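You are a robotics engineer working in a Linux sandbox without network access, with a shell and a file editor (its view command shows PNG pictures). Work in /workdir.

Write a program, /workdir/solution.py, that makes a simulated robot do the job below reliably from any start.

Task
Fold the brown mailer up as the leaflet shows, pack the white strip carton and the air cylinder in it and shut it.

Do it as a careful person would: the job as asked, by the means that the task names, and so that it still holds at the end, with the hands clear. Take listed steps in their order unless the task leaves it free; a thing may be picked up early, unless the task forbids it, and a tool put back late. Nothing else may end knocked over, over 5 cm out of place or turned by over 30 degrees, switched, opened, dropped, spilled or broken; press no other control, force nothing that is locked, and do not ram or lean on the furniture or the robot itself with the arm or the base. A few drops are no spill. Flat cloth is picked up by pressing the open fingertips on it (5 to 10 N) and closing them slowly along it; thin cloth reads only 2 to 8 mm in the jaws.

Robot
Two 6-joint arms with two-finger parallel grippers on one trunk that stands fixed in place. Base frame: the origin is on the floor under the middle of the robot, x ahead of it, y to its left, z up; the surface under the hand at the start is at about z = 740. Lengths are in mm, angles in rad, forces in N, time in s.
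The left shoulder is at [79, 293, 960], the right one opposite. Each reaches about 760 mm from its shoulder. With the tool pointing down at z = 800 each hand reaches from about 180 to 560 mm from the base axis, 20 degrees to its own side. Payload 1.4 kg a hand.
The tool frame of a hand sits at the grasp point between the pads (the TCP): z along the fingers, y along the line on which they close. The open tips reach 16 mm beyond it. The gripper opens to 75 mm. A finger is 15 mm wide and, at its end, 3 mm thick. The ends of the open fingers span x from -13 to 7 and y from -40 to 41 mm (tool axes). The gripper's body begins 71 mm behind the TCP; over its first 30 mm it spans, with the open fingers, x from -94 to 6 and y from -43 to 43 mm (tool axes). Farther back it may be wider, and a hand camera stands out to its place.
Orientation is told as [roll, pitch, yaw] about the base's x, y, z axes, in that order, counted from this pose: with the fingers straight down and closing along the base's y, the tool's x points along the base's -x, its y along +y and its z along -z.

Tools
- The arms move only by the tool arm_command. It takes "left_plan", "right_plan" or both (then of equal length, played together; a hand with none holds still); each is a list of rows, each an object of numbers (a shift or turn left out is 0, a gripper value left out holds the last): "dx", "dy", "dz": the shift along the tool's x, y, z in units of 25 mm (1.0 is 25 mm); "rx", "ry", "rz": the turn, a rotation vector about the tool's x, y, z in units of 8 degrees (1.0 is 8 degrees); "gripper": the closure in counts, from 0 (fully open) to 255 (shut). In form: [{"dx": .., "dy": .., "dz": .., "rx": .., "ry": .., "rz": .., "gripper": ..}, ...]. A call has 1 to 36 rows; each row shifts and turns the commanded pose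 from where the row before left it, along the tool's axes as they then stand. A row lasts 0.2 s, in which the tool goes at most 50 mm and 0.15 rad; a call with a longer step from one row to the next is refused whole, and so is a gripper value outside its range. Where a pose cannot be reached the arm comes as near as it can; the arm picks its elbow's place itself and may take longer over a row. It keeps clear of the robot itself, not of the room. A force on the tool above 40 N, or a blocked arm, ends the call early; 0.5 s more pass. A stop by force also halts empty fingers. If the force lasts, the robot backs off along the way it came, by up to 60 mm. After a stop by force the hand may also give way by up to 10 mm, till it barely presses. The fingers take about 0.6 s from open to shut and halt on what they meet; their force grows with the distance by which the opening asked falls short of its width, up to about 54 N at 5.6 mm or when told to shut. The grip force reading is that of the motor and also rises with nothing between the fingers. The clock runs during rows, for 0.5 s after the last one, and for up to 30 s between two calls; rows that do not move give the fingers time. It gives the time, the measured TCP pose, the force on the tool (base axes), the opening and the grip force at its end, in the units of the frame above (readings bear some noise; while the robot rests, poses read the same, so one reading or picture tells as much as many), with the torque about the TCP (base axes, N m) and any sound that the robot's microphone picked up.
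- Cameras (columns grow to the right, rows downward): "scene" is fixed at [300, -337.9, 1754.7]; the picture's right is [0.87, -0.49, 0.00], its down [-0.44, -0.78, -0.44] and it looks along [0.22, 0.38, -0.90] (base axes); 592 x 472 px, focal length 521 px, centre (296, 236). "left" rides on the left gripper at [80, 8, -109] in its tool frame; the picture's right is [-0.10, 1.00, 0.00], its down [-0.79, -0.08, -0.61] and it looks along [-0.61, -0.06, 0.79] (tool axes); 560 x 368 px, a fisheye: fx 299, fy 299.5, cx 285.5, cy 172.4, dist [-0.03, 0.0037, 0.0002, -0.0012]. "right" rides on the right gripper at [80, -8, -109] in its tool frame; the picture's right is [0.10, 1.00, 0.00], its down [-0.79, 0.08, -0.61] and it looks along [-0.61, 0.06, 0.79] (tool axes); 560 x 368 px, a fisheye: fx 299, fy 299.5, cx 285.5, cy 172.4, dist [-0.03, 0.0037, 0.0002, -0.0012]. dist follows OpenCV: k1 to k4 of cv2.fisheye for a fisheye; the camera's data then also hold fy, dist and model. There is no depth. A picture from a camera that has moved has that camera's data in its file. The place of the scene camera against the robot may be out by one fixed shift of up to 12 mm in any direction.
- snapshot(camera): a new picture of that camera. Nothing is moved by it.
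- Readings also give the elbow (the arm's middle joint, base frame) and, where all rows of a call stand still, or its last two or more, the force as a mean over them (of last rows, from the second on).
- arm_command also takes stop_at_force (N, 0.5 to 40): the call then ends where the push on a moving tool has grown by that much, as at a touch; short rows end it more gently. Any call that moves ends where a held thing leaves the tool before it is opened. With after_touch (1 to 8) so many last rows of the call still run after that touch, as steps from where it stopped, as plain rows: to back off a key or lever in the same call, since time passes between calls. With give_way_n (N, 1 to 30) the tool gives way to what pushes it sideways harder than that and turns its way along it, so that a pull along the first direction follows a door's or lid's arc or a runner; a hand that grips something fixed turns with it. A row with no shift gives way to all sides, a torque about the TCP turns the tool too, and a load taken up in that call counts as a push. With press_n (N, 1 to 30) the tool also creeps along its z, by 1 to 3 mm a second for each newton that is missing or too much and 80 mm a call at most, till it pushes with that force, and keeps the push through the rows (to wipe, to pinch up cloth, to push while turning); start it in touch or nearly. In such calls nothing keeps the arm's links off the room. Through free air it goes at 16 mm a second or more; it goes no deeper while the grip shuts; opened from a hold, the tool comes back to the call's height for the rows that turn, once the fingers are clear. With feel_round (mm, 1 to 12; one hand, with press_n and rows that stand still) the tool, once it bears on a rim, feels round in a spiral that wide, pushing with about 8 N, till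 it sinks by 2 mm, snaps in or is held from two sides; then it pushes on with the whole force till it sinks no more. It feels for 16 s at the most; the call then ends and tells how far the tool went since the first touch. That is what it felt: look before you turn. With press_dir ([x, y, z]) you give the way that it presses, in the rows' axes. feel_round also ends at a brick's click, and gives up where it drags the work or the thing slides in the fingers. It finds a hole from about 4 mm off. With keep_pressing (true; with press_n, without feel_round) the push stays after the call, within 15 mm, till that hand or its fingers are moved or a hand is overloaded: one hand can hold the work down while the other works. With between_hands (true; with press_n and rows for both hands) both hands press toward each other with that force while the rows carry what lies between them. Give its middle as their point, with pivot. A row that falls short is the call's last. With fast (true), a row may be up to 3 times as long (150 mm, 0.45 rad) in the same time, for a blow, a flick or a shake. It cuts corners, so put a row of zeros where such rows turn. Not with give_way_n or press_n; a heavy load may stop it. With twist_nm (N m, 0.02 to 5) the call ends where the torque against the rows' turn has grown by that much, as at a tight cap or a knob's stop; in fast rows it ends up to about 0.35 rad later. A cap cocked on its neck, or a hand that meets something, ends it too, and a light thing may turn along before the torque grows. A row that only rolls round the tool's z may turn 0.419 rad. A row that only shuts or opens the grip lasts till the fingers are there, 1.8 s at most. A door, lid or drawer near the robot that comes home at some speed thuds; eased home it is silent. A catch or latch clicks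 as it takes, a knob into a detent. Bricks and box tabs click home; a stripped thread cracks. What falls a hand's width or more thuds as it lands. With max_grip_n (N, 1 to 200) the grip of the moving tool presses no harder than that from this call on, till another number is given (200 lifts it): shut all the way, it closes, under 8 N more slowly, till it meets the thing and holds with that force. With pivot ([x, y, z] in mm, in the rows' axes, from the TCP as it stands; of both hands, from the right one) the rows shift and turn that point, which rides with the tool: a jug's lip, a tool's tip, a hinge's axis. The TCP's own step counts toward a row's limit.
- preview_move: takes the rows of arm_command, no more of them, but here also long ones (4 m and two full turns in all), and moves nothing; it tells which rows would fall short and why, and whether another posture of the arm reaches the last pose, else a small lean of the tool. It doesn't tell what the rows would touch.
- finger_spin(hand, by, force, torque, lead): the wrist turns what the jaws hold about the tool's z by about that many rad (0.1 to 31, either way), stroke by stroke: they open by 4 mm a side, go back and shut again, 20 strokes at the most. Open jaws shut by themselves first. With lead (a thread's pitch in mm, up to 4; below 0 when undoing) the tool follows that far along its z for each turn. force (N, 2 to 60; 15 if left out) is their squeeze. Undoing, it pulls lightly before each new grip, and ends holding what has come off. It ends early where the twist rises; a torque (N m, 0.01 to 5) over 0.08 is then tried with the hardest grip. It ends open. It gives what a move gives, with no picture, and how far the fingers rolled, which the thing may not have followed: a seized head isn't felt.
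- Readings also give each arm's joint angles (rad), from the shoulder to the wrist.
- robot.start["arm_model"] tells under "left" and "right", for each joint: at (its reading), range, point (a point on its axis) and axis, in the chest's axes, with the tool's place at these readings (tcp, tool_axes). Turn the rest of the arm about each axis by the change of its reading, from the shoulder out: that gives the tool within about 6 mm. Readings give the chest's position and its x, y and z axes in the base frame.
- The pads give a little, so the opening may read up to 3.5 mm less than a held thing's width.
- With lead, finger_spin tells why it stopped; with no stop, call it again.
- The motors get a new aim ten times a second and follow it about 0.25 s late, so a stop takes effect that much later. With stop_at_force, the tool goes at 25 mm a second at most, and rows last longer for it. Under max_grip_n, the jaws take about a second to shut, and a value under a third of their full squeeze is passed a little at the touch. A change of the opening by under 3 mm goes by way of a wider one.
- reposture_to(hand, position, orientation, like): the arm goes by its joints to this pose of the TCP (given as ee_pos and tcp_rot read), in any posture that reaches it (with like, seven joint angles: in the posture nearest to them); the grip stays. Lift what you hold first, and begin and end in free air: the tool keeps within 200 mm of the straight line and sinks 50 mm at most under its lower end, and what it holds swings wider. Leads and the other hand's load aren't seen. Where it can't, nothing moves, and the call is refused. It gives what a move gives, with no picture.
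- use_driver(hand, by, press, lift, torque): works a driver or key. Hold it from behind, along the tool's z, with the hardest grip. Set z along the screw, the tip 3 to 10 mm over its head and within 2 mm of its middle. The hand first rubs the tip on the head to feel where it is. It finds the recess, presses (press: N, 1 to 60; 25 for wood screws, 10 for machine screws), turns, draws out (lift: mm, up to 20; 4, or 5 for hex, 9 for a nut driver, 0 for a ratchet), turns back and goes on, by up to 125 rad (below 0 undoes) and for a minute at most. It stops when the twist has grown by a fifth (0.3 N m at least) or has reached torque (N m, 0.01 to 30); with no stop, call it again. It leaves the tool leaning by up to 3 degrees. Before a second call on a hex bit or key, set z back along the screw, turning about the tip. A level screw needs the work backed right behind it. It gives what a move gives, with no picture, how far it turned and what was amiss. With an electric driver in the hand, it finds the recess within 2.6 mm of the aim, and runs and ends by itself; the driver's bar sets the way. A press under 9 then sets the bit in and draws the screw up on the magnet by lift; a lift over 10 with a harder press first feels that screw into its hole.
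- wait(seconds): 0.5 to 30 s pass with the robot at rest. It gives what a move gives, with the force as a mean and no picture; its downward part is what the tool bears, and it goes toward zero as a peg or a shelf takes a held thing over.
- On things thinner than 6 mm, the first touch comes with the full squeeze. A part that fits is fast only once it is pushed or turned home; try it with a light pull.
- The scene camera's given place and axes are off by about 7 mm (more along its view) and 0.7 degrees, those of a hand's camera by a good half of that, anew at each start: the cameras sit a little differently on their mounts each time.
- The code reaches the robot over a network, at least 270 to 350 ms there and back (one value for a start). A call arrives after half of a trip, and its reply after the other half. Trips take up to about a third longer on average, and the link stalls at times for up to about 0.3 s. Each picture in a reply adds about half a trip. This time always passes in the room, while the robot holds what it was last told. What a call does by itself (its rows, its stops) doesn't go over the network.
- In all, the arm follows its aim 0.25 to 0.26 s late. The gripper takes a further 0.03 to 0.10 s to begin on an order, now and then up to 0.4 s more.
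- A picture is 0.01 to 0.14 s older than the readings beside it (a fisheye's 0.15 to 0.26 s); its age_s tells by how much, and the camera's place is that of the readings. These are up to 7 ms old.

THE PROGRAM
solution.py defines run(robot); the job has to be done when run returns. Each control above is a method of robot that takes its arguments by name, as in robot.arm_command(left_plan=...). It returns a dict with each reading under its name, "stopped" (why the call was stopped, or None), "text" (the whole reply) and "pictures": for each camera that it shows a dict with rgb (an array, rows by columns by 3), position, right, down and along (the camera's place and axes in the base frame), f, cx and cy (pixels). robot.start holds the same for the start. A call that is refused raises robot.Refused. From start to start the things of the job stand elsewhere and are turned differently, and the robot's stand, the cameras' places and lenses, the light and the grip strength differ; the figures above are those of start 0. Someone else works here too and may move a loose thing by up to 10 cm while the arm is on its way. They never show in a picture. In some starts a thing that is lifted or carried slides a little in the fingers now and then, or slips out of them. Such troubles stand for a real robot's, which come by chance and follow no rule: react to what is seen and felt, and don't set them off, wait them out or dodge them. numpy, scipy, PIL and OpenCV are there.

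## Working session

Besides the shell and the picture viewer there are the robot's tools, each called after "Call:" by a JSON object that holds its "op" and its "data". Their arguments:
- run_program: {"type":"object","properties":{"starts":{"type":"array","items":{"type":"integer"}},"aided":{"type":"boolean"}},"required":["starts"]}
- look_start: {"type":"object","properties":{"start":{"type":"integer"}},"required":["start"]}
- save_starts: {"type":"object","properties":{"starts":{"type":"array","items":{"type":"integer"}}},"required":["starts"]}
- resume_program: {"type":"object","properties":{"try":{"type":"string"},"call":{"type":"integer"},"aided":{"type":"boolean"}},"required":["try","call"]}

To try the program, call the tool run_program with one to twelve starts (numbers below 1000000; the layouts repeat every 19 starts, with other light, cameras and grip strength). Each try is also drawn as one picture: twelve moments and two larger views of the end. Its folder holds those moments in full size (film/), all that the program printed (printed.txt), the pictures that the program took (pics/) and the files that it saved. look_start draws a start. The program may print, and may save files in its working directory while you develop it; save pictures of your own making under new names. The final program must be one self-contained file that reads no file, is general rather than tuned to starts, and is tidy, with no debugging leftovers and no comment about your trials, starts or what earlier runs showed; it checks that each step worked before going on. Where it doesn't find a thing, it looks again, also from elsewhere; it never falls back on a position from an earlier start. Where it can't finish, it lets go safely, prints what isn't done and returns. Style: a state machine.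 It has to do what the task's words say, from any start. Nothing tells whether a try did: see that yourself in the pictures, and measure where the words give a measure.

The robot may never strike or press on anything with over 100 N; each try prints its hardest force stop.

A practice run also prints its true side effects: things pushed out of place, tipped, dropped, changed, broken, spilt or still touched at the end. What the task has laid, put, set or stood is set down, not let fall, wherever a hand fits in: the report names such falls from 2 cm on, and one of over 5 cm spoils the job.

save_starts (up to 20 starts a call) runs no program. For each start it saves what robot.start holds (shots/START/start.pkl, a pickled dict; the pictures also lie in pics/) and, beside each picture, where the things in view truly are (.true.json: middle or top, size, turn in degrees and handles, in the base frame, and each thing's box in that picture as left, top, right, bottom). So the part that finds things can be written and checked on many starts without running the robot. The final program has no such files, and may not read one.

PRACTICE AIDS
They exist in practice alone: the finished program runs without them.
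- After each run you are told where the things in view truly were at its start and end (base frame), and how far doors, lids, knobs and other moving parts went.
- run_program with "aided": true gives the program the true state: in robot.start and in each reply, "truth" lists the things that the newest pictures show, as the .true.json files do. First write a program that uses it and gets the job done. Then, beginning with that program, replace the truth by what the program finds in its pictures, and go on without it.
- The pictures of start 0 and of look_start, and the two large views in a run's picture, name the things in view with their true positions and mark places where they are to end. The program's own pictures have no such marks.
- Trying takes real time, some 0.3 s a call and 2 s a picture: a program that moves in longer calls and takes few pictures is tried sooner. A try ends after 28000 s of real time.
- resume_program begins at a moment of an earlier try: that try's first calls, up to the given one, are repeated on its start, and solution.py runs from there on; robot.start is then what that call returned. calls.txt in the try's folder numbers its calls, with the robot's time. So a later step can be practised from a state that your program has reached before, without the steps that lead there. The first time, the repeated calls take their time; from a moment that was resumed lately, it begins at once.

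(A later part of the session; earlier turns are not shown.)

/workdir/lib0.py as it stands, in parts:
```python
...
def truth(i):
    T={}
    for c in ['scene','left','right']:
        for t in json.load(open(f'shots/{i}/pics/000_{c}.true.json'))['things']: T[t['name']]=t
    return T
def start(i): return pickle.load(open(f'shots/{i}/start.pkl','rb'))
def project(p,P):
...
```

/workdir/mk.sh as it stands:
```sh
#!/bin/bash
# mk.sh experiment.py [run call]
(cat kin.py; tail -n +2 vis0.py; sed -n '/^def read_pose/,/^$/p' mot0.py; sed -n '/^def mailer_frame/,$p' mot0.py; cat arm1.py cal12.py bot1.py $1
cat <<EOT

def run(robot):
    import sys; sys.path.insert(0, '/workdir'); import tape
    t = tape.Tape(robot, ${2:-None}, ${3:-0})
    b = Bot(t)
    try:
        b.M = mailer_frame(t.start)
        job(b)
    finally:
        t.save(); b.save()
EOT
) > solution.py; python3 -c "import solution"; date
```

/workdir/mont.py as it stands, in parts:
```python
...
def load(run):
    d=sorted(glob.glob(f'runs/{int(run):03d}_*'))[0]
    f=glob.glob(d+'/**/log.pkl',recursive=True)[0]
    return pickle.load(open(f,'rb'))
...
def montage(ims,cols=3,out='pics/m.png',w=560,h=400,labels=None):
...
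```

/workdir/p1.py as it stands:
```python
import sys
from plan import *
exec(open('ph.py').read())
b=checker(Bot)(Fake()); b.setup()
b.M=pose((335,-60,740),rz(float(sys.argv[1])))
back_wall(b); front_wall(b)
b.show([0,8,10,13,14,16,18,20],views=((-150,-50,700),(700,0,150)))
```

View /workdir/start0/pics/000_scene.png

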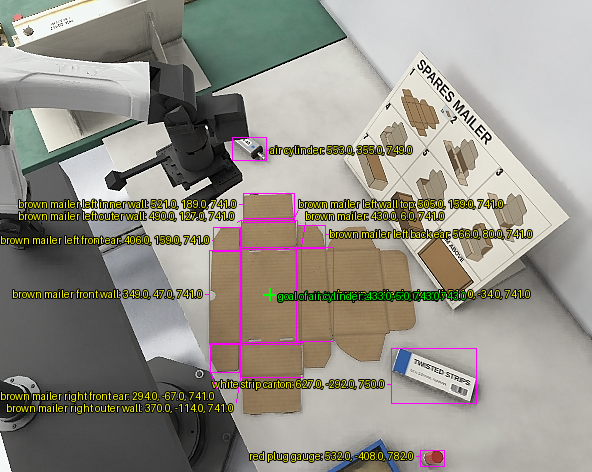

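```bash
cd /workdir; cat vis0.py t6.py lib0.py mont.py tape.py cal12.py; cat e12.py; ls pics runs; python3 -c "
import json
for t in json.load(open('shots/12/pics/000_scene.true.json')) if False else []: print(t)
"; ls shots/12/pics
```

```text
from kin import *
def lens(p, P):
    """Pixels of points given in the camera's own axes."""
    x, y, z = P[..., 0], P[..., 1], P[..., 2]
    if p.get('model') == 'fisheye':
        r = np.hypot(x, y); th = np.arctan2(r, z); k = p['dist']; t2 = th * th
        s = th * (1 + t2 * (k[0] + t2 * (k[1] + t2 * (k[2] + t2 * k[3])))) / np.maximum(r, 1e-9)
        return np.stack([p['cx'] + p['f'] * x * s, p['cy'] + p['fy'] * y * s], -1)
    return np.stack([p['cx'] + p['f'] * x / z, p['cy'] + p['f'] * y / z], -1)
def cam_pose(p):
    u, _, vt = np.linalg.svd(np.array([p['right'], p['down'], p['along']]).T)
    return pose(p['position'], u @ vt)
def sample(im, uv):
    uv = uv.astype(np.float32)
    return cv2.remap(im, uv[..., 0], uv[..., 1], cv2.INTER_LINEAR, borderMode=cv2.BORDER_CONSTANT, borderValue=0)
HALF=[(-121.5,10),(-121.5,100),(-119,100),(-119,132),(-106,155),(-65,155),(-63,152),(-63,100),(-59,100),(-59,166.4),(-54,166.4),(-54,235),(54,235),(54,166.4),(59,166.4),(59,100),(63,100),(63,152),(65,155),(106,155),(119,132),(119,100),(122,100),(122,92),(126,92),(129,106),(140,122),(156,135),(174,145),(211,145),(229,92),(237,92),(237,88),(275,88),(288,83),(293,70),(293,0)]
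def outline(step=6):
    P=[];N=[]
    for a,b in zip(HALF,HALF[1:]):
        a=np.array(a,float);b=np.array(b,float);L=np.linalg.norm(b-a)
        if L<12 or (a[0]==b[0] and abs(a[0]) in(59,63)): continue
        n=int(L/step); d=(b-a)/L
        for k in range(n):
            q=a+d*L*(k+.5)/n
            if q[1]>230 and 17<abs(q[0])<45: continue
            for s in(1,-1): P.append([q[0],s*q[1],0]); N.append([-d[1],s*d[0],0])
    return np.array(P),np.array(N)
OP,ON=outline()
def edges(p,X,rad):
    """X: blank in camera"""
    im=p['rgb'].astype(np.float32)
    eye=inv(X)[:3,3]
    P=OP.copy(); P[:,2]=np.where(((eye-P)*ON).sum(1)>0,0.0,2.5)
    uv=lens(p,apply(X,P)); t=lens(p,apply(X,P+np.cross(ON,[0,0,1])))-uv
    n=np.stack([t[:,1],-t[:,0]],1); n/=np.linalg.norm(n,axis=1)[:,None]
    n*=np.sign(((lens(p,apply(X,P+ON))-uv)*n).sum(1))[:,None]
    s=np.arange(-rad-4,rad+4.01,.5)
    prof=sample(im,uv[:,None]+n[:,None]*s[None,:,None])
    br=np.log((prof[...,0]+8)/(prof[...,2]+8)); lum=prof.mean(-1)
    k=6
    ker=np.r_[np.ones(k),0,-np.ones(k)]/k
    g=ndimage.correlate1d(br,ker,axis=1); g[:,:8]=0; g[:,-8:]=0
    j=np.clip(g.argmax(1),8,len(s)-9); i=np.arange(len(P))
    ok=(g[i,j]>0.2)&(lum[i,j+8]>0.95*lum[i,j-8])&(lum[i,j-8]>40)
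    # sub-pixel on blue channel
    B=prof[...,2]; w=np.arange(-6,7); seg=B[i[:,None],j[:,None]+w]
    d=np.clip(np.diff(seg,axis=1),0,None)**2; off=(d*(w[:-1]+.5)).sum(1)/(d.sum(1)+1e-6)
    e=uv+n*(s[j]+off*.5)[:,None]
    return P[ok],e[ok],n[ok]
def fit(p,X,rads=(30,20,10,5,3)):
    for rad in rads:
        P,e,n=edges(p,X,rad)
        f=lambda v:np.r_[((lens(p,apply(twist(v)@X,P))-e)*n).sum(1),v[:3]/50,v[3:]/.3]
        o=least_squares(f,np.zeros(6),loss='cauchy',f_scale=max(.6,rad/5),x_scale=[1,1,1,.005,.005,.005])
        X=twist(o.x)@X
    return X,o.fun[:-6],(P,e,n)

def find_tip(p, uv):
    """The end of the dark finger that is expected near pixel uv."""
    k = 4
    x0, y0 = int(uv[0]) - 28, int(uv[1]) - 24
    g = cv2.resize(p['rgb'][y0:y0 + 60, x0:x0 + 56].astype(np.float32).max(-1), None, fx=k, fy=k, interpolation=cv2.INTER_CUBIC)
    dark = np.percentile(g[-8 * k:], 10)
    light = np.percentile(g[:30 * k], 20)
    if light < dark * 1.5 + 15:
        return None
    for _ in range(2):
        lab, n = ndimage.label(g < (dark + light) / 2)
        if n == 0:
            return None
        ys, xs = np.nonzero(lab == np.bincount(lab[-1][lab[-1] > 0], minlength=1).argmax())
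        top = ys.min()
        near = ys < top + 3 * k
        x = xs[near].mean()
        if top < 5 * k or np.ptp(xs[near]) > 10 * k:
            return None
        light = np.median(g[top - 4 * k:top - 2 * k, max(0, int(x) - 3 * k):int(x) + 3 * k])
    return np.array([x0 + (x + .5) / k - .5, y0 + top / k - .5])
from vis0 import *
from mont import *
exec(open('mot0.py').read()); exec(open('arm1.py').read())
np.set_printoptions(linewidth=200,suppress=True)
log=load(3); s=log[0][1]; M=mailer_frame(s)
res=pickle.load(open('cal3.pkl','rb')); out={}
for h in('left','right'):
    m=Model(s,h); D=[]
    for c,p,r,X,(Q,e,n) in res:
        if c!=h: continue
        q=np.array(r[h+'_joint angles'])[JOINTS]
        f=lambda v:((lens(p,apply(twist(v)@X,Q))-e)*n).sum(1)
        J=np.array([(f(np.eye(6)[k]*1e-4)-f(np.zeros(6)))/1e-4 for k in range(6)]).T
        cov=np.linalg.inv(J.T@J)*1.0+np.diag([.5,.5,.5,.002,.002,.002])**2
        D.append((q,m.load(q),X,np.linalg.cholesky(np.linalg.inv(cov)).T))
        if len(D)==1: p0=p; tips=np.array([find_tip(p,u) for u in lens(p,apply(inv(m.cam0),TIPS))])
    def F(u):
        e=ERR_MEAN+u*ERR_SIGMA; o=[u,(lens(p0,apply(inv(m.cam(e)),TIPS))-tips).ravel()*3]
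        for q,g,X,L in D:
            E=inv(m.tool(q,e,g)@m.cam(e))@M@inv(X); o.append(L@np.r_[E[:3,3],rotvec(E[:3,:3])])
        return np.concatenate(o)
    o=least_squares(F,np.zeros(24)); m.err=ERR_MEAN+o.x*ERR_SIGMA; print(o.cost,o.x.round(1))
    out[h]=m.err.round(5).tolist()
    T=pose([400,0,760],DOWN); q,miss=m.solve(T,D[0][0]); print(miss,gap(m.tool(q),T))
open('cal12.py','w').write('\nCAL=%r\n'%out)
import json,pickle,numpy as np, cv2
def truth(i):
    T={}
    for c in ['scene','left','right']:
        for t in json.load(open(f'shots/{i}/pics/000_{c}.true.json'))['things']: T[t['name']]=t
    return T
def start(i): return pickle.load(open(f'shots/{i}/start.pkl','rb'))
def project(p,P):
    P=np.asarray(P,float); d=P-np.array(p['position'])
    x=d@np.array(p['right']);y=d@np.array(p['down']);z=d@np.array(p['along'])
    if p.get('model')=='fisheye':
        r=np.hypot(x,y); th=np.arctan2(r,z); k=p['dist']; t2=th*th
        td=th*(1+t2*(k[0]+t2*(k[1]+t2*(k[2]+t2*k[3]))))
        s=td/np.maximum(r,1e-9)
        return np.stack([p['cx']+p['f']*x*s,p['cy']+p['fy']*y*s],-1)
    return np.stack([p['cx']+p['f']*x/z,p['cy']+p['f']*y/z],-1)
import sys,pickle,cv2,numpy as np,glob,os
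def load(run):
    d=sorted(glob.glob(f'runs/{int(run):03d}_*'))[0]
    f=glob.glob(d+'/**/log.pkl',recursive=True)[0]
    return pickle.load(open(f,'rb'))
def pics(log):
    return [(tag,c,p,r) for tag,r,_ in log if tag.startswith('snap') for c,p in r['pictures'].items()]
def montage(ims,cols=3,out='pics/m.png',w=560,h=400,labels=None):
    T=[]
    for i,a in enumerate(ims):
        s=min(w/a.shape[1],h/a.shape[0]); a=cv2.resize(a,None,fx=s,fy=s,interpolation=cv2.INTER_CUBIC if s>1 else cv2.INTER_AREA)
        t=np.zeros((h,w,3),np.uint8); t[:a.shape[0],:a.shape[1]]=a[:h,:w]
        if labels: cv2.putText(t,labels[i],(3,14),0,0.5,(255,255,0),1,cv2.LINE_AA)
        T.append(t)
    while len(T)%cols: T.append(np.zeros_like(T[0]))
    cv2.imwrite(out,np.vstack([np.hstack(T[k:k+cols]) for k in range(0,len(T),cols)])[...,::-1])
if __name__=='__main__':
    P=pics(load(sys.argv[1])); sel=eval('list(range(len(P)))['+sys.argv[2]+']') if ':' in sys.argv[2] else eval('['+sys.argv[2]+']')
    cols=int(sys.argv[3]) if len(sys.argv)>3 else 3
    w=int(sys.argv[4]) if len(sys.argv)>4 else 560
    print(len(P))
    montage([P[i][2]['rgb'] for i in sel],cols,labels=[f'{i} {P[i][1]} {P[i][0][5:]}' for i in sel],w=w,h=int(w*368/560))
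"""Development only: records the calls of a run, and replays those of an earlier one for resume_program."""
import pickle, glob, os, sys, io
import numpy as np
class Tape:
    def __init__(self, robot, run=None, upto=0):
        self.robot, self.Refused = robot, getattr(robot, 'Refused', Exception)
        self.calls, self.old, self.upto = [], [], upto
        self.start = robot.start
        if run is not None:
            f = glob.glob('/workdir/runs/%03d_*/tape.pkl' % run)[0]
            self.start, self.old = pickle.load(open(f, 'rb'))
            self.out, sys.stdout = sys.stdout, io.StringIO()
    def __getattr__(self, name):
        def call(**k):
            n = len(self.calls)
            if n < self.upto:
                nm, kk, r = self.old[n]
                if nm != name or not same(kk, k): print('TAPE DIFFERS at call', n + 1, name, nm, file=self.out)
                self.calls.append((nm, kk, r))
                if n + 1 == self.upto: sys.stdout = self.out
                if isinstance(r, str): raise self.Refused(r)
                return r
            try:
                r = getattr(self.robot, name)(**k)
            except self.Refused as e:
                self.calls.append((name, k, str(e))); raise
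            self.calls.append((name, k, r))
            return r
        return call
    def save(self):
        if 'out' in self.__dict__: sys.stdout = self.out
        pickle.dump((self.start, self.calls), open('tape.pkl', 'wb'))
def same(a, b):
    if isinstance(a, dict): return isinstance(b, dict) and a.keys() == b.keys() and all(same(a[k], b[k]) for k in a)
    if isinstance(a, list): return isinstance(b, list) and len(a) == len(b) and all(same(x, y) for x, y in zip(a, b))
    if isinstance(a, float): return abs(a - b) < 2e-3
    return a == b

CAL={'left': [0.00385, -0.01833, 0.00039, -0.0734, 0.01387, 0.00824, -2.73083, -0.91502, 6.75203, -0.00292, 0.00456, -0.00165, -15.67932, 1.15301, 0.11027, -0.00245, -0.00399, -9e-05, 0.0, 0.00123, 0.00129, 0.00824, 0.00089, 0.0001], 'right': [-0.00173, -0.00726, 0.00357, -0.08402, -0.01617, 0.08636, -4.60955, -1.1414, 7.225, -0.00352, 0.00409, -0.00171, -16.3786, -4.95799, 0.18522, -0.00843, -0.01298, -4e-05, 0.0, 0.00114, 0.00052, 0.00955, 0.00068, 0.00014]}

def job(b):
    Rr = aim(-20, 0, 15)
    W = 60
    P = (6.5, W / 2, 16); C = (0, W / 2, 16)
    R = lambda lean, bias, tilt: rx(-lean) @ aim(bias, tilt)
    b.go(left=[Way((0, 250, 110), aim(0), P, width=W), Way((-4, 243, 14), R(7, 6, 0), P)], right=[Way((30, -200, 130), Rr, width=0), Way((10, -80, 16), Rr)], hold=1)
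    b.snap('scene')
    b.go(left=[Way((-4, 241, 0), R(7, 6, 0), P, (0, 0, -2))], right=[Way((10, -80, 2.5), Rr), Way((10, -80, 2.5), Rr, push=(0, 0, -14))], step=5, tag='down')
    b.go(left=[Way((-4, 234.5, 0), R(7, 6, 0), P, (0, -5, -1))], step=3, tag='in')
    b.snap('left')
    b.go(left=[Way((-4, 234.5, 5), R(7, 6, -8), P, (0, -6, 0))], step=2, turn=.06, tag='lift')
    b.go(left=[Way((-4, 234.5, 10), R(7, 6, -25), P, (0, -6, 0))], step=2, turn=.06, tag='lift')
    b.snap('left')
    b.go(left=[Way((-4, 234.5, 11), R(20, 4, -25), P, (0, -5, 0))], turn=.06, tag='lean')
    b.go(left=[Way((-4, 234.5, 11), R(33, 0, -25), P, (0, -4, 0))], turn=.06, tag='lean')
    b.go(left=[Way((-4, 234.5, 11), R(36, -15, -22), P, (0, -3, 0))], turn=.06, tag='yaw')
    b.snap('left')
    b.go(left=[Way((0, 226, 10), R(48, -5, -8), C)], turn=.08, tag='under')
    b.snap('left')
    H = np.array([0, 103.4, 1.3])
    def arc(a, r, roll): return Way(H + r * np.array([0, math.cos(math.radians(a)), math.sin(math.radians(a))]), aim(0, 0, roll), C)
    for a, r, roll in ((10, 110, -50), (25, 100, -45), (35, 95, -35), (45, 90, -25), (60, 85, -10), (75, 85, 5)):
        b.go(left=arc(a, r, roll), step=10, tag='arc%d' % a)
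    b.snap('left'); b.snap('scene')
    b.go(left=[arc(45, 90, -25), arc(25, 100, -45), arc(15, 110, -50)], step=12, tag='back')
    b.snap('scene')
pics:
blank.png
leaf.png
m.png
m0.png
m12.png
m18.png
m6.png
r0.png

runs:
002_start0
003_start12
004_start12
005_start12
006_start12
007_start12
008_start12
009_start12
010_start12
011_start12
012_start12
013_start12
014_start12
015_start12
016_start12
017_start12
018_start12
019_start12
000_left.json
000_left.png
000_left.true.json
000_right.json
000_right.png
000_right.true.json
000_scene.json
000_scene.png
000_scene.true.json
```

View /workdir/pics/leaf.png

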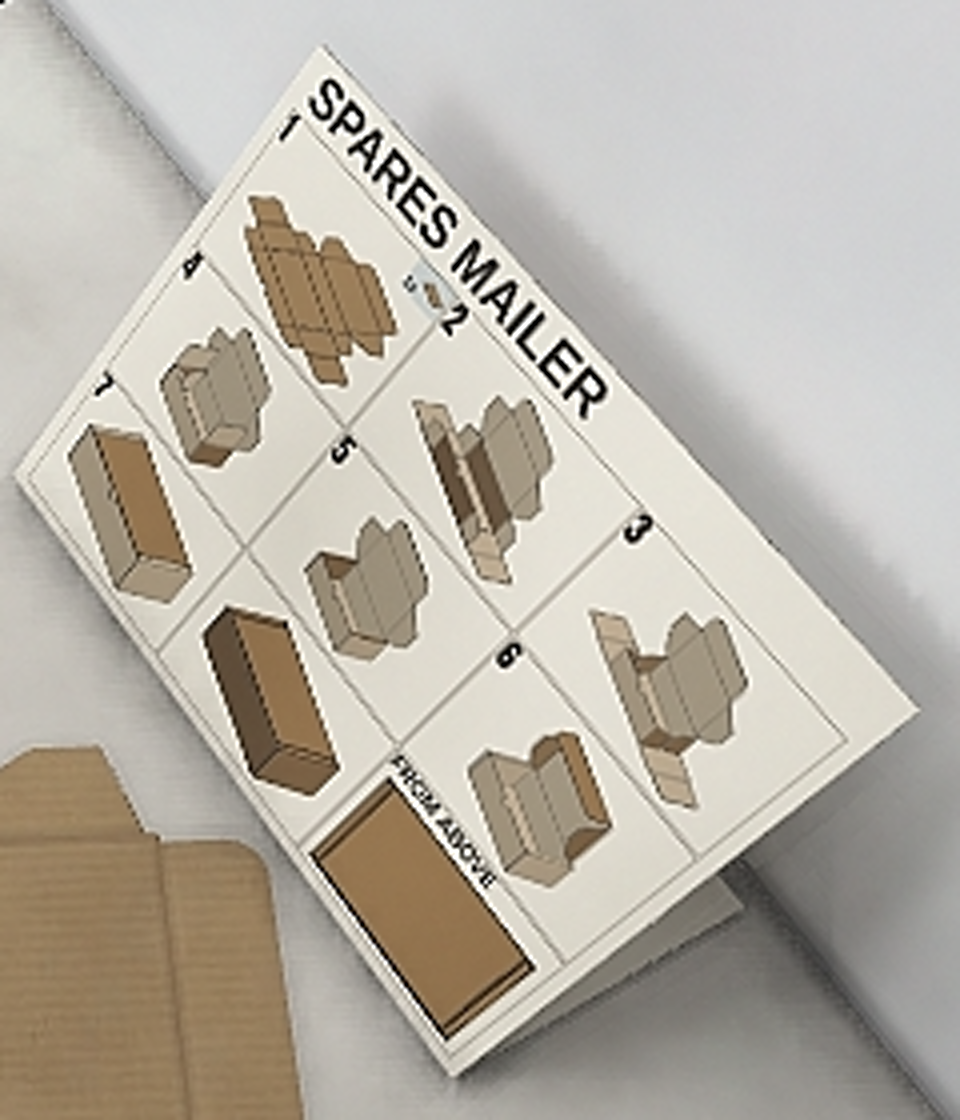

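View /workdir/pics/blank.png

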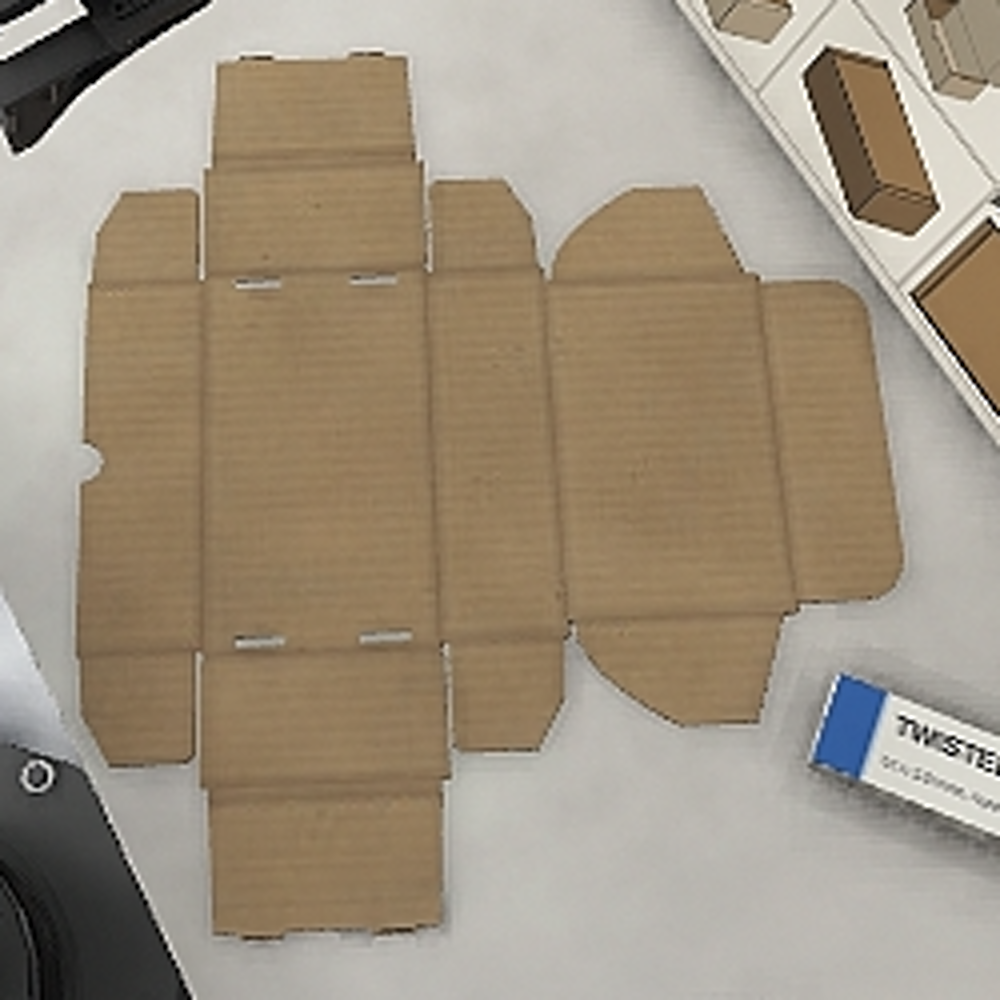

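```bash
cd /workdir; cat shots/12/pics/000_scene.true.json | python3 -c "
import json,sys
d=json.load(sys.stdin)
for k,v in d.items():
    if k!='things': print(k,v)
for t in d['things']: print(json.dumps(t))
"; nproc; free -g
```

```text
time_s 0.0
{"name": "brown mailer", "centre": [295.0, -13.0, 741.0], "size": [206.0, 118.0, 3.0], "yaw": -88.0, "tilt": 0, "foot_top_z": [740.0, 743.0], "box": [222, 255, 346, 358]}
{"name": "white strip carton", "centre": [498.0, -335.0, 750.0], "size": [150.0, 45.0, 20.0], "yaw": -36.0, "tilt": 0, "foot_top_z": [740.0, 760.0], "box": [441, 277, 524, 329]}
{"name": "brown mailer inside", "top": [299.0, -12.0, 743.0], "size": [162.0, 91.0], "yaw": -88.0}
{"name": "air cylinder", "centre": [407.0, 323.0, 749.0], "size": [113.0, 32.0, 19.0], "yaw": 85.0, "tilt": 0, "foot_top_z": [740.0, 759.0], "box": [159, 164, 181, 190]}
{"name": "green plug gauge", "centre": [432.0, -528.0, 782.0], "size": [21.0, 21.0, 85.0], "yaw": -90.0, "tilt": 0, "foot_top_z": [740.0, 825.0], "box": [558, 374, 591, 394]}
{"name": "red plug gauge", "centre": [432.0, -458.0, 782.0], "size": [22.0, 22.0, 85.0], "yaw": -90.0, "tilt": 0, "foot_top_z": [740.0, 825.0], "box": [521, 352, 551, 373]}
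{"name": "yellow oil bottle", "centre": [462.0, -602.0, 790.0], "size": [30.0, 30.0, 100.0], "yaw": -90.0, "tilt": 0, "foot_top_z": [740.0, 840.0]}
{"name": "brown mailer left outer wall", "centre": [290.0, 122.0, 741.0], "moves": "turns", "axis": [1.0, 0.03, 0.0], "pivot": [291.0, 91.0, 741.0], "now": -0.0, "shut_open": [90.0, 0.0], "box": [195, 239, 255, 304]}
{"name": "brown mailer left wall top", "centre": [289.0, 157.0, 741.0], "moves": "turns", "axis": [1.0, 0.03, 0.0], "pivot": [289.0, 154.0, 741.0], "now": 0.0, "shut_open": [90.0, 0.0], "box": [194, 240, 227, 286]}
{"name": "brown mailer left back ear", "centre": [380.0, 116.0, 741.0], "handles": [[375.0, 137.0, 741.0]], "moves": "turns", "axis": [1.0, 0.03, 0.0], "pivot": [383.0, 90.0, 741.0], "now": 0.0, "shut_open": [90.0, 0.0], "box": [235, 225, 272, 254]}
{"name": "brown mailer left inner wall", "centre": [288.0, 191.0, 741.0], "handles": [[288.0, 215.0, 741.0]], "moves": "turns", "axis": [1.0, 0.03, 0.0], "pivot": [289.0, 160.0, 741.0], "now": 0.0, "shut_open": [90.0, 0.0], "box": [169, 227, 225, 285]}
{"name": "brown mailer left front ear", "centre": [202.0, 111.0, 741.0], "handles": [[205.0, 132.0, 741.0]], "moves": "turns", "axis": [1.0, 0.03, 0.0], "pivot": [200.0, 84.0, 741.0], "now": -0.0, "shut_open": [90.0, 0.0], "box": [187, 293, 222, 328]}
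{"name": "brown mailer back wall", "centre": [385.0, -10.0, 741.0], "moves": "turns", "axis": [0.03, -1.0, 0.0], "pivot": [354.0, -11.0, 741.0], "now": -0.0, "shut_open": [90.0, 0.0], "box": [256, 231, 359, 304]}
{"name": "brown mailer left lid wing", "centre": [471.0, 108.0, 741.0], "handles": [[483.0, 131.0, 741.0]], "moves": "turns", "axis": [1.0, 0.03, 0.0], "pivot": [470.0, 85.0, 741.0], "now": 0.0, "shut_open": [90.0, 0.0], "box": [266, 188, 302, 231]}
{"name": "brown mailer front wall", "centre": [204.0, -15.0, 741.0], "moves": "turns", "axis": [-0.03, 1.0, 0.0], "pivot": [236.0, -14.0, 741.0], "now": 0.0, "shut_open": [90.0, 0.0], "box": [208, 304, 314, 385]}
{"name": "brown mailer lid", "centre": [474.0, -7.0, 741.0], "moves": "turns", "axis": [0.03, -1.0, 0.0], "pivot": [417.0, -9.0, 741.0], "now": -0.0, "shut_open": [90.0, 0.0], "box": [276, 190, 382, 275]}
2
               total        used        free      shared  buff/cache   available
Mem:               3           0           3           0           0           3
Swap:              0           0           0
```

```bash
cd /workdir; mkdir -p old src; mv e[0-9]*.py t[0-9]*.py prof.py rect.py dry.py cal3.pkl old/ 2>/dev/null; cp bot1.py ph.py plan.py p1.py mk.sh old/; cat runs/019_start12/printed.txt | head -40; ls runs/019_start12; cat runs/019_start12/calls.txt | head -30; python3 - <<'E'
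from lib0 import *
for i in range(19):
    T=truth(i); m=T.get('brown mailer'); c=T.get('white strip carton'); a=T.get('air cylinder')
    f=lambda t:(t['centre'],t['yaw']) if t else None
    s=start(i)
    print(i,f(m),f(c),f(a),[ (k,v.get('centre')) for k,v in T.items() if not k.startswith('brown') and k not in('white strip carton','air cylinder')], np.round(s['left_ee_pos']),np.round(s['right_ee_pos']))
E
```

```text
  snap 10 scene  M(295,-13,0,2,t0) Lt=5.7 Lo=84 Li=1.8
46 top l(-0,57,20)(-0.8,65.4,33.1)F(-2,6,7)w0 M(295,-13,0,2,t0) Lt=5.7 Lo=141 Li=1.8
47 wait M(295,-13,0,2,t0) Lt=5.7 Lo=141 Li=1.8
48 wait M(295,-13,0,2,t0) Lt=5.6 Lo=141 Li=1.8
49 low l(-0,121,48)(2.3,120.7,48.6)F(-0,-0,0)w0 M(295,-13,0,2,t0) Lt=5.6 Lo=84 Li=1.8
50 top l(-0,57,20)(-1.3,65.7,32.7)F(-2,5,7)w0 M(295,-13,0,2,t0) Lt=5.6 Lo=141 Li=1.8
51 wait M(295,-13,0,2,t0) Lt=5.6 Lo=141 Li=1.8
52 wait M(295,-13,0,2,t0) Lt=5.6 Lo=141 Li=1.8
53 low l(-0,121,48)(0.8,121.1,49.7)F(0,-0,1)w0 M(295,-13,0,2,t0) Lt=5.6 Lo=84 Li=1.8
54 wait M(295,-13,0,2,t0) Lt=5.6 Lo=84 Li=1.8
MISS left [62.55  0.26] [0.82 0.81 0.99 1.5  1.84 0.9 ]
Traceback (most recent call last):
  File "solution.py", line 399, in run
    job(b)
    ~~~^^^
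  File "solution.py", line 384, in job
    b.go(left=[Way((0, 150, 70), aim(0, 0, -30)), Way((0, 150, 165), aim(0, 0, -10)), Way((0, 70, 165), aim(0, 0, 25)), Way((0, 80, 60), aim(0, 0, 25))], tag='over')
    ~~~~^^^^^^^^^^^^^^^^^^^^^^^^^^^^^^^^^^^^^^^^^^^^^^^^^^^^^^^^^^^^^^^^^^^^^^^^^^^^^^^^^^^^^^^^^^^^^^^^^^^^^^^^^^^^^^^^^^^^^^^^^^^^^^^^^^^^^^^^^^^^^^^^^^^^^^^^^^^^^
  File "solution.py", line 318, in go
    self.r = self.robot.arm_command(**plans, **(opts or {}))
             ~~~~~~~~~~~~~~~~~~~~~~^^^^^^^^^^^^^^^^^^^^^^^^^
  File "/workdir/tape.py", line 24, in call
    r = getattr(self.robot, name)(**k)
Refused: row 11 steps farther than a row can; nothing moved
calls.txt
film
film.png
log.pkl
pics
printed.txt
solution.py
tape.pkl
1 4.1 s arm_command
2 4.4 s snapshot
3 6.9 s arm_command
4 8.3 s arm_command
5 8.7 s snapshot
6 10.3 s arm_command
7 12.1 s arm_command
8 12.4 s snapshot
9 14.2 s arm_command
10 15.9 s arm_command
11 17.6 s arm_command
12 17.9 s snapshot
13 20.0 s arm_command
14 20.3 s snapshot
15 21.7 s arm_command
16 23.0 s arm_command
17 24.2 s arm_command
18 25.6 s arm_command
19 27.0 s arm_command
20 28.4 s arm_command
21 28.7 s snapshot
22 29.2 s snapshot
23 32.4 s arm_command
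24 32.7 s snapshot
25 39.5 s wait
26 42.0 s arm_command
27 45.4 s arm_command
28 46.7 s arm_command
29 48.6 s arm_command
30 50.6 s arm_command
0 ([430.0, 6.0, 741.0], -116.0) ([627.0, -292.0, 750.0], -51.0) ([553.0, 355.0, 749.0], -72.0) [('green plug gauge', [532.0, -478.0, 782.0]), ('red plug gauge', [532.0, -408.0, 782.0]), ('yellow oil bottle', [562.0, -552.0, 790.0])] [355. 174. 952.] [ 269. -458.  950.]
1 ([396.0, -80.0, 741.0], -123.0) ([562.0, -358.0, 750.0], 16.0) ([551.0, 249.0, 749.0], 42.0) [('leaflet', [345.0, 561.0, 873.0]), ('red plug gauge', [532.0, -508.0, 782.0]), ('green plug gauge', [532.0, -578.0, 782.0]), ('yellow oil bottle', [562.0, -652.0, 790.0])] [284. 430. 950.] [ 236. -496.  984.]
2 ([296.0, -91.0, 741.0], -73.0) ([532.0, -256.0, 750.0], -169.0) ([354.0, 269.0, 749.0], 126.0) [('green plug gauge', [432.0, -578.0, 782.0]), ('red plug gauge', [432.0, -508.0, 782.0]), ('yellow oil bottle', [462.0, -652.0, 790.0])] [264.  65. 980.] [ 292. -562.  952.]
3 ([325.0, 156.0, 741.0], -118.0) ([496.0, -216.0, 750.0], -76.0) ([275.0, 361.0, 751.0], -19.0) [('red plug gauge', [432.0, -408.0, 782.0]), ('green plug gauge', [432.0, -478.0, 782.0]), ('yellow oil bottle', [462.0, -552.0, 790.0])] [376. 328. 950.] [ 304. -388.  948.]
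4 ([255.0, -80.0, 742.0], -103.0) ([517.0, -266.0, 752.0], -74.0) ([358.0, 289.0, 749.0], -55.0) [('green plug gauge', [382.0, -528.0, 782.0]), ('yellow oil bottle', [412.0, -602.0, 790.0]), ('red plug gauge', [382.0, -458.0, 782.0])] [268.  56. 951.] [ 296. -557.  951.]
5 ([429.0, -18.0, 742.0], -124.0) ([568.0, -300.0, 752.0], 80.0) ([364.0, 274.0, 749.0], 88.0) [('red plug gauge', [532.0, -508.0, 782.0]), ('green plug gauge', [532.0, -578.0, 782.0])] [260.  82. 998.] [ 256. -473.  987.]
6 ([302.0, 124.0, 742.0], -57.0) ([429.0, -245.0, 750.0], -133.0) ([419.0, 320.0, 752.0], -64.0) [] [320. 232. 976.] [267. -56. 951.]
7 ([337.0, 41.0, 741.0], -116.0) ([551.0, -316.0, 750.0], -77.0) ([547.0, 252.0, 749.0], 75.0) [('leaflet', [245.0, 561.0, 873.0]), ('red plug gauge', [432.0, -508.0, 782.0]), ('green plug gauge', [432.0, -578.0, 782.0]), ('yellow oil bottle', [462.0, -652.0, 790.0]), ('tabbed strip', [528.0, 841.0, 770.0])] [324. 530. 955.] [ 334. -522.  951.]
8 ([386.0, -60.0, 741.0], -85.0) ([686.0, -251.0, 750.0], -177.0) ([616.0, 219.0, 749.0], -121.0) [('leaflet', [345.0, 611.0, 873.0]), ('red plug gauge', [532.0, -458.0, 782.0])] [276. 448. 948.] [ 334. -213.  951.]
9 ([433.0, 15.0, 741.0], -61.0) ([575.0, -217.0, 752.0], 112.0) ([496.0, 403.0, 749.0], 145.0) [('leaflet', [345.0, 661.0, 873.0]), ('red plug gauge', [532.0, -408.0, 782.0]), ('green plug gauge', [532.0, -478.0, 782.0]), ('yellow oil bottle', [562.0, -552.0, 790.0])] [246. 487. 950.] [ 276. -442.  987.]
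10 ([421.0, -210.0, 741.0], -72.0) ([613.0, -381.0, 750.0], 14.0) ([569.0, 239.0, 749.0], 120.0) [('leaflet', [345.0, 511.0, 873.0]), ('red plug gauge', [532.0, -558.0, 782.0])] [ 304.  396. 1023.] [ 348. -331.  951.]
11 ([433.0, -60.0, 741.0], -119.0) ([460.0, -418.0, 750.0], 128.0) ([467.0, 251.0, 749.0], 15.0) [('leaflet', [345.0, 511.0, 873.0])] [361. 480. 972.] [ 291. -165. 1018.]
12 ([295.0, -13.0, 741.0], -88.0) ([498.0, -335.0, 750.0], -36.0) ([407.0, 323.0, 749.0], 85.0) [('green plug gauge', [432.0, -528.0, 782.0]), ('red plug gauge', [432.0, -458.0, 782.0]), ('yellow oil bottle', [462.0, -602.0, 790.0])] [310. 120. 984.] [ 320. -537.  950.]
13 ([237.0, -3.0, 741.0], -84.0) ([483.0, -280.0, 750.0], -22.0) ([222.0, 322.0, 749.0], -94.0) [] [350. 182. 951.] [ 311. -121.  951.]
14 ([404.0, 7.0, 741.0], -117.0) ([688.0, -392.0, 750.0], 51.0) ([419.0, 340.0, 749.0], -118.0) [('red plug gauge', [532.0, -508.0, 782.0]), ('green plug gauge', [532.0, -578.0, 782.0])] [362. 158. 951.] [ 258. -464.  989.]
15 ([398.0, 80.0, 741.0], -59.0) ([493.0, -311.0, 750.0], 63.0) ([455.0, 320.0, 749.0], 66.0) [('leaflet', [295.0, 611.0, 873.0]), ('red plug gauge', [482.0, -458.0, 782.0]), ('green plug gauge', [482.0, -528.0, 782.0]), ('yellow oil bottle', [512.0, -602.0, 790.0])] [ 242.  486. 1013.] [ 279. -440.  994.]
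16 ([349.0, -28.0, 741.0], -73.0) ([549.0, -312.0, 750.0], -122.0) ([518.0, 346.0, 749.0], -21.0) [('leaflet', [295.0, 561.0, 873.0]), ('red plug gauge', [482.0, -508.0, 782.0]), ('green plug gauge', [482.0, -578.0, 782.0])] [265. 457. 999.] [ 259. -468.  983.]
17 ([298.0, -78.0, 741.0], -55.0) ([450.0, -396.0, 750.0], 138.0) ([353.0, 300.0, 749.0], 133.0) [('green plug gauge', [432.0, -578.0, 782.0]), ('red plug gauge', [432.0, -508.0, 782.0]), ('yellow oil bottle', [462.0, -652.0, 790.0])] [269.  45. 976.] [ 280. -575.  951.]
18 ([398.0, 30.0, 742.0], -109.0) ([615.0, -351.0, 750.0], -3.0) ([395.0, 284.0, 751.0], 98.0) [] [308. 131. 952.] [ 359. -166.  951.]
```

```bash
cd /workdir; python3 - <<'E'
from lib0 import *
from mont import montage
# top-down rectified scene views
ims=[];L=[]
for i in range(19):
    p=start(i)['pictures']['scene']
    X,Y=np.meshgrid(np.linspace(800,50,250),np.linspace(650,-650,433),indexing='ij')
    uv=project(p,np.stack([X,Y,np.full_like(X,740)],-1)).astype(np.float32)
    ims.append(cv2.remap(p['rgb'],uv[...,0],uv[...,1],cv2.INTER_LINEAR)); L.append(str(i))
montage(ims,4,w=433,h=250,labels=L)
E
```

```text
(no output)
```

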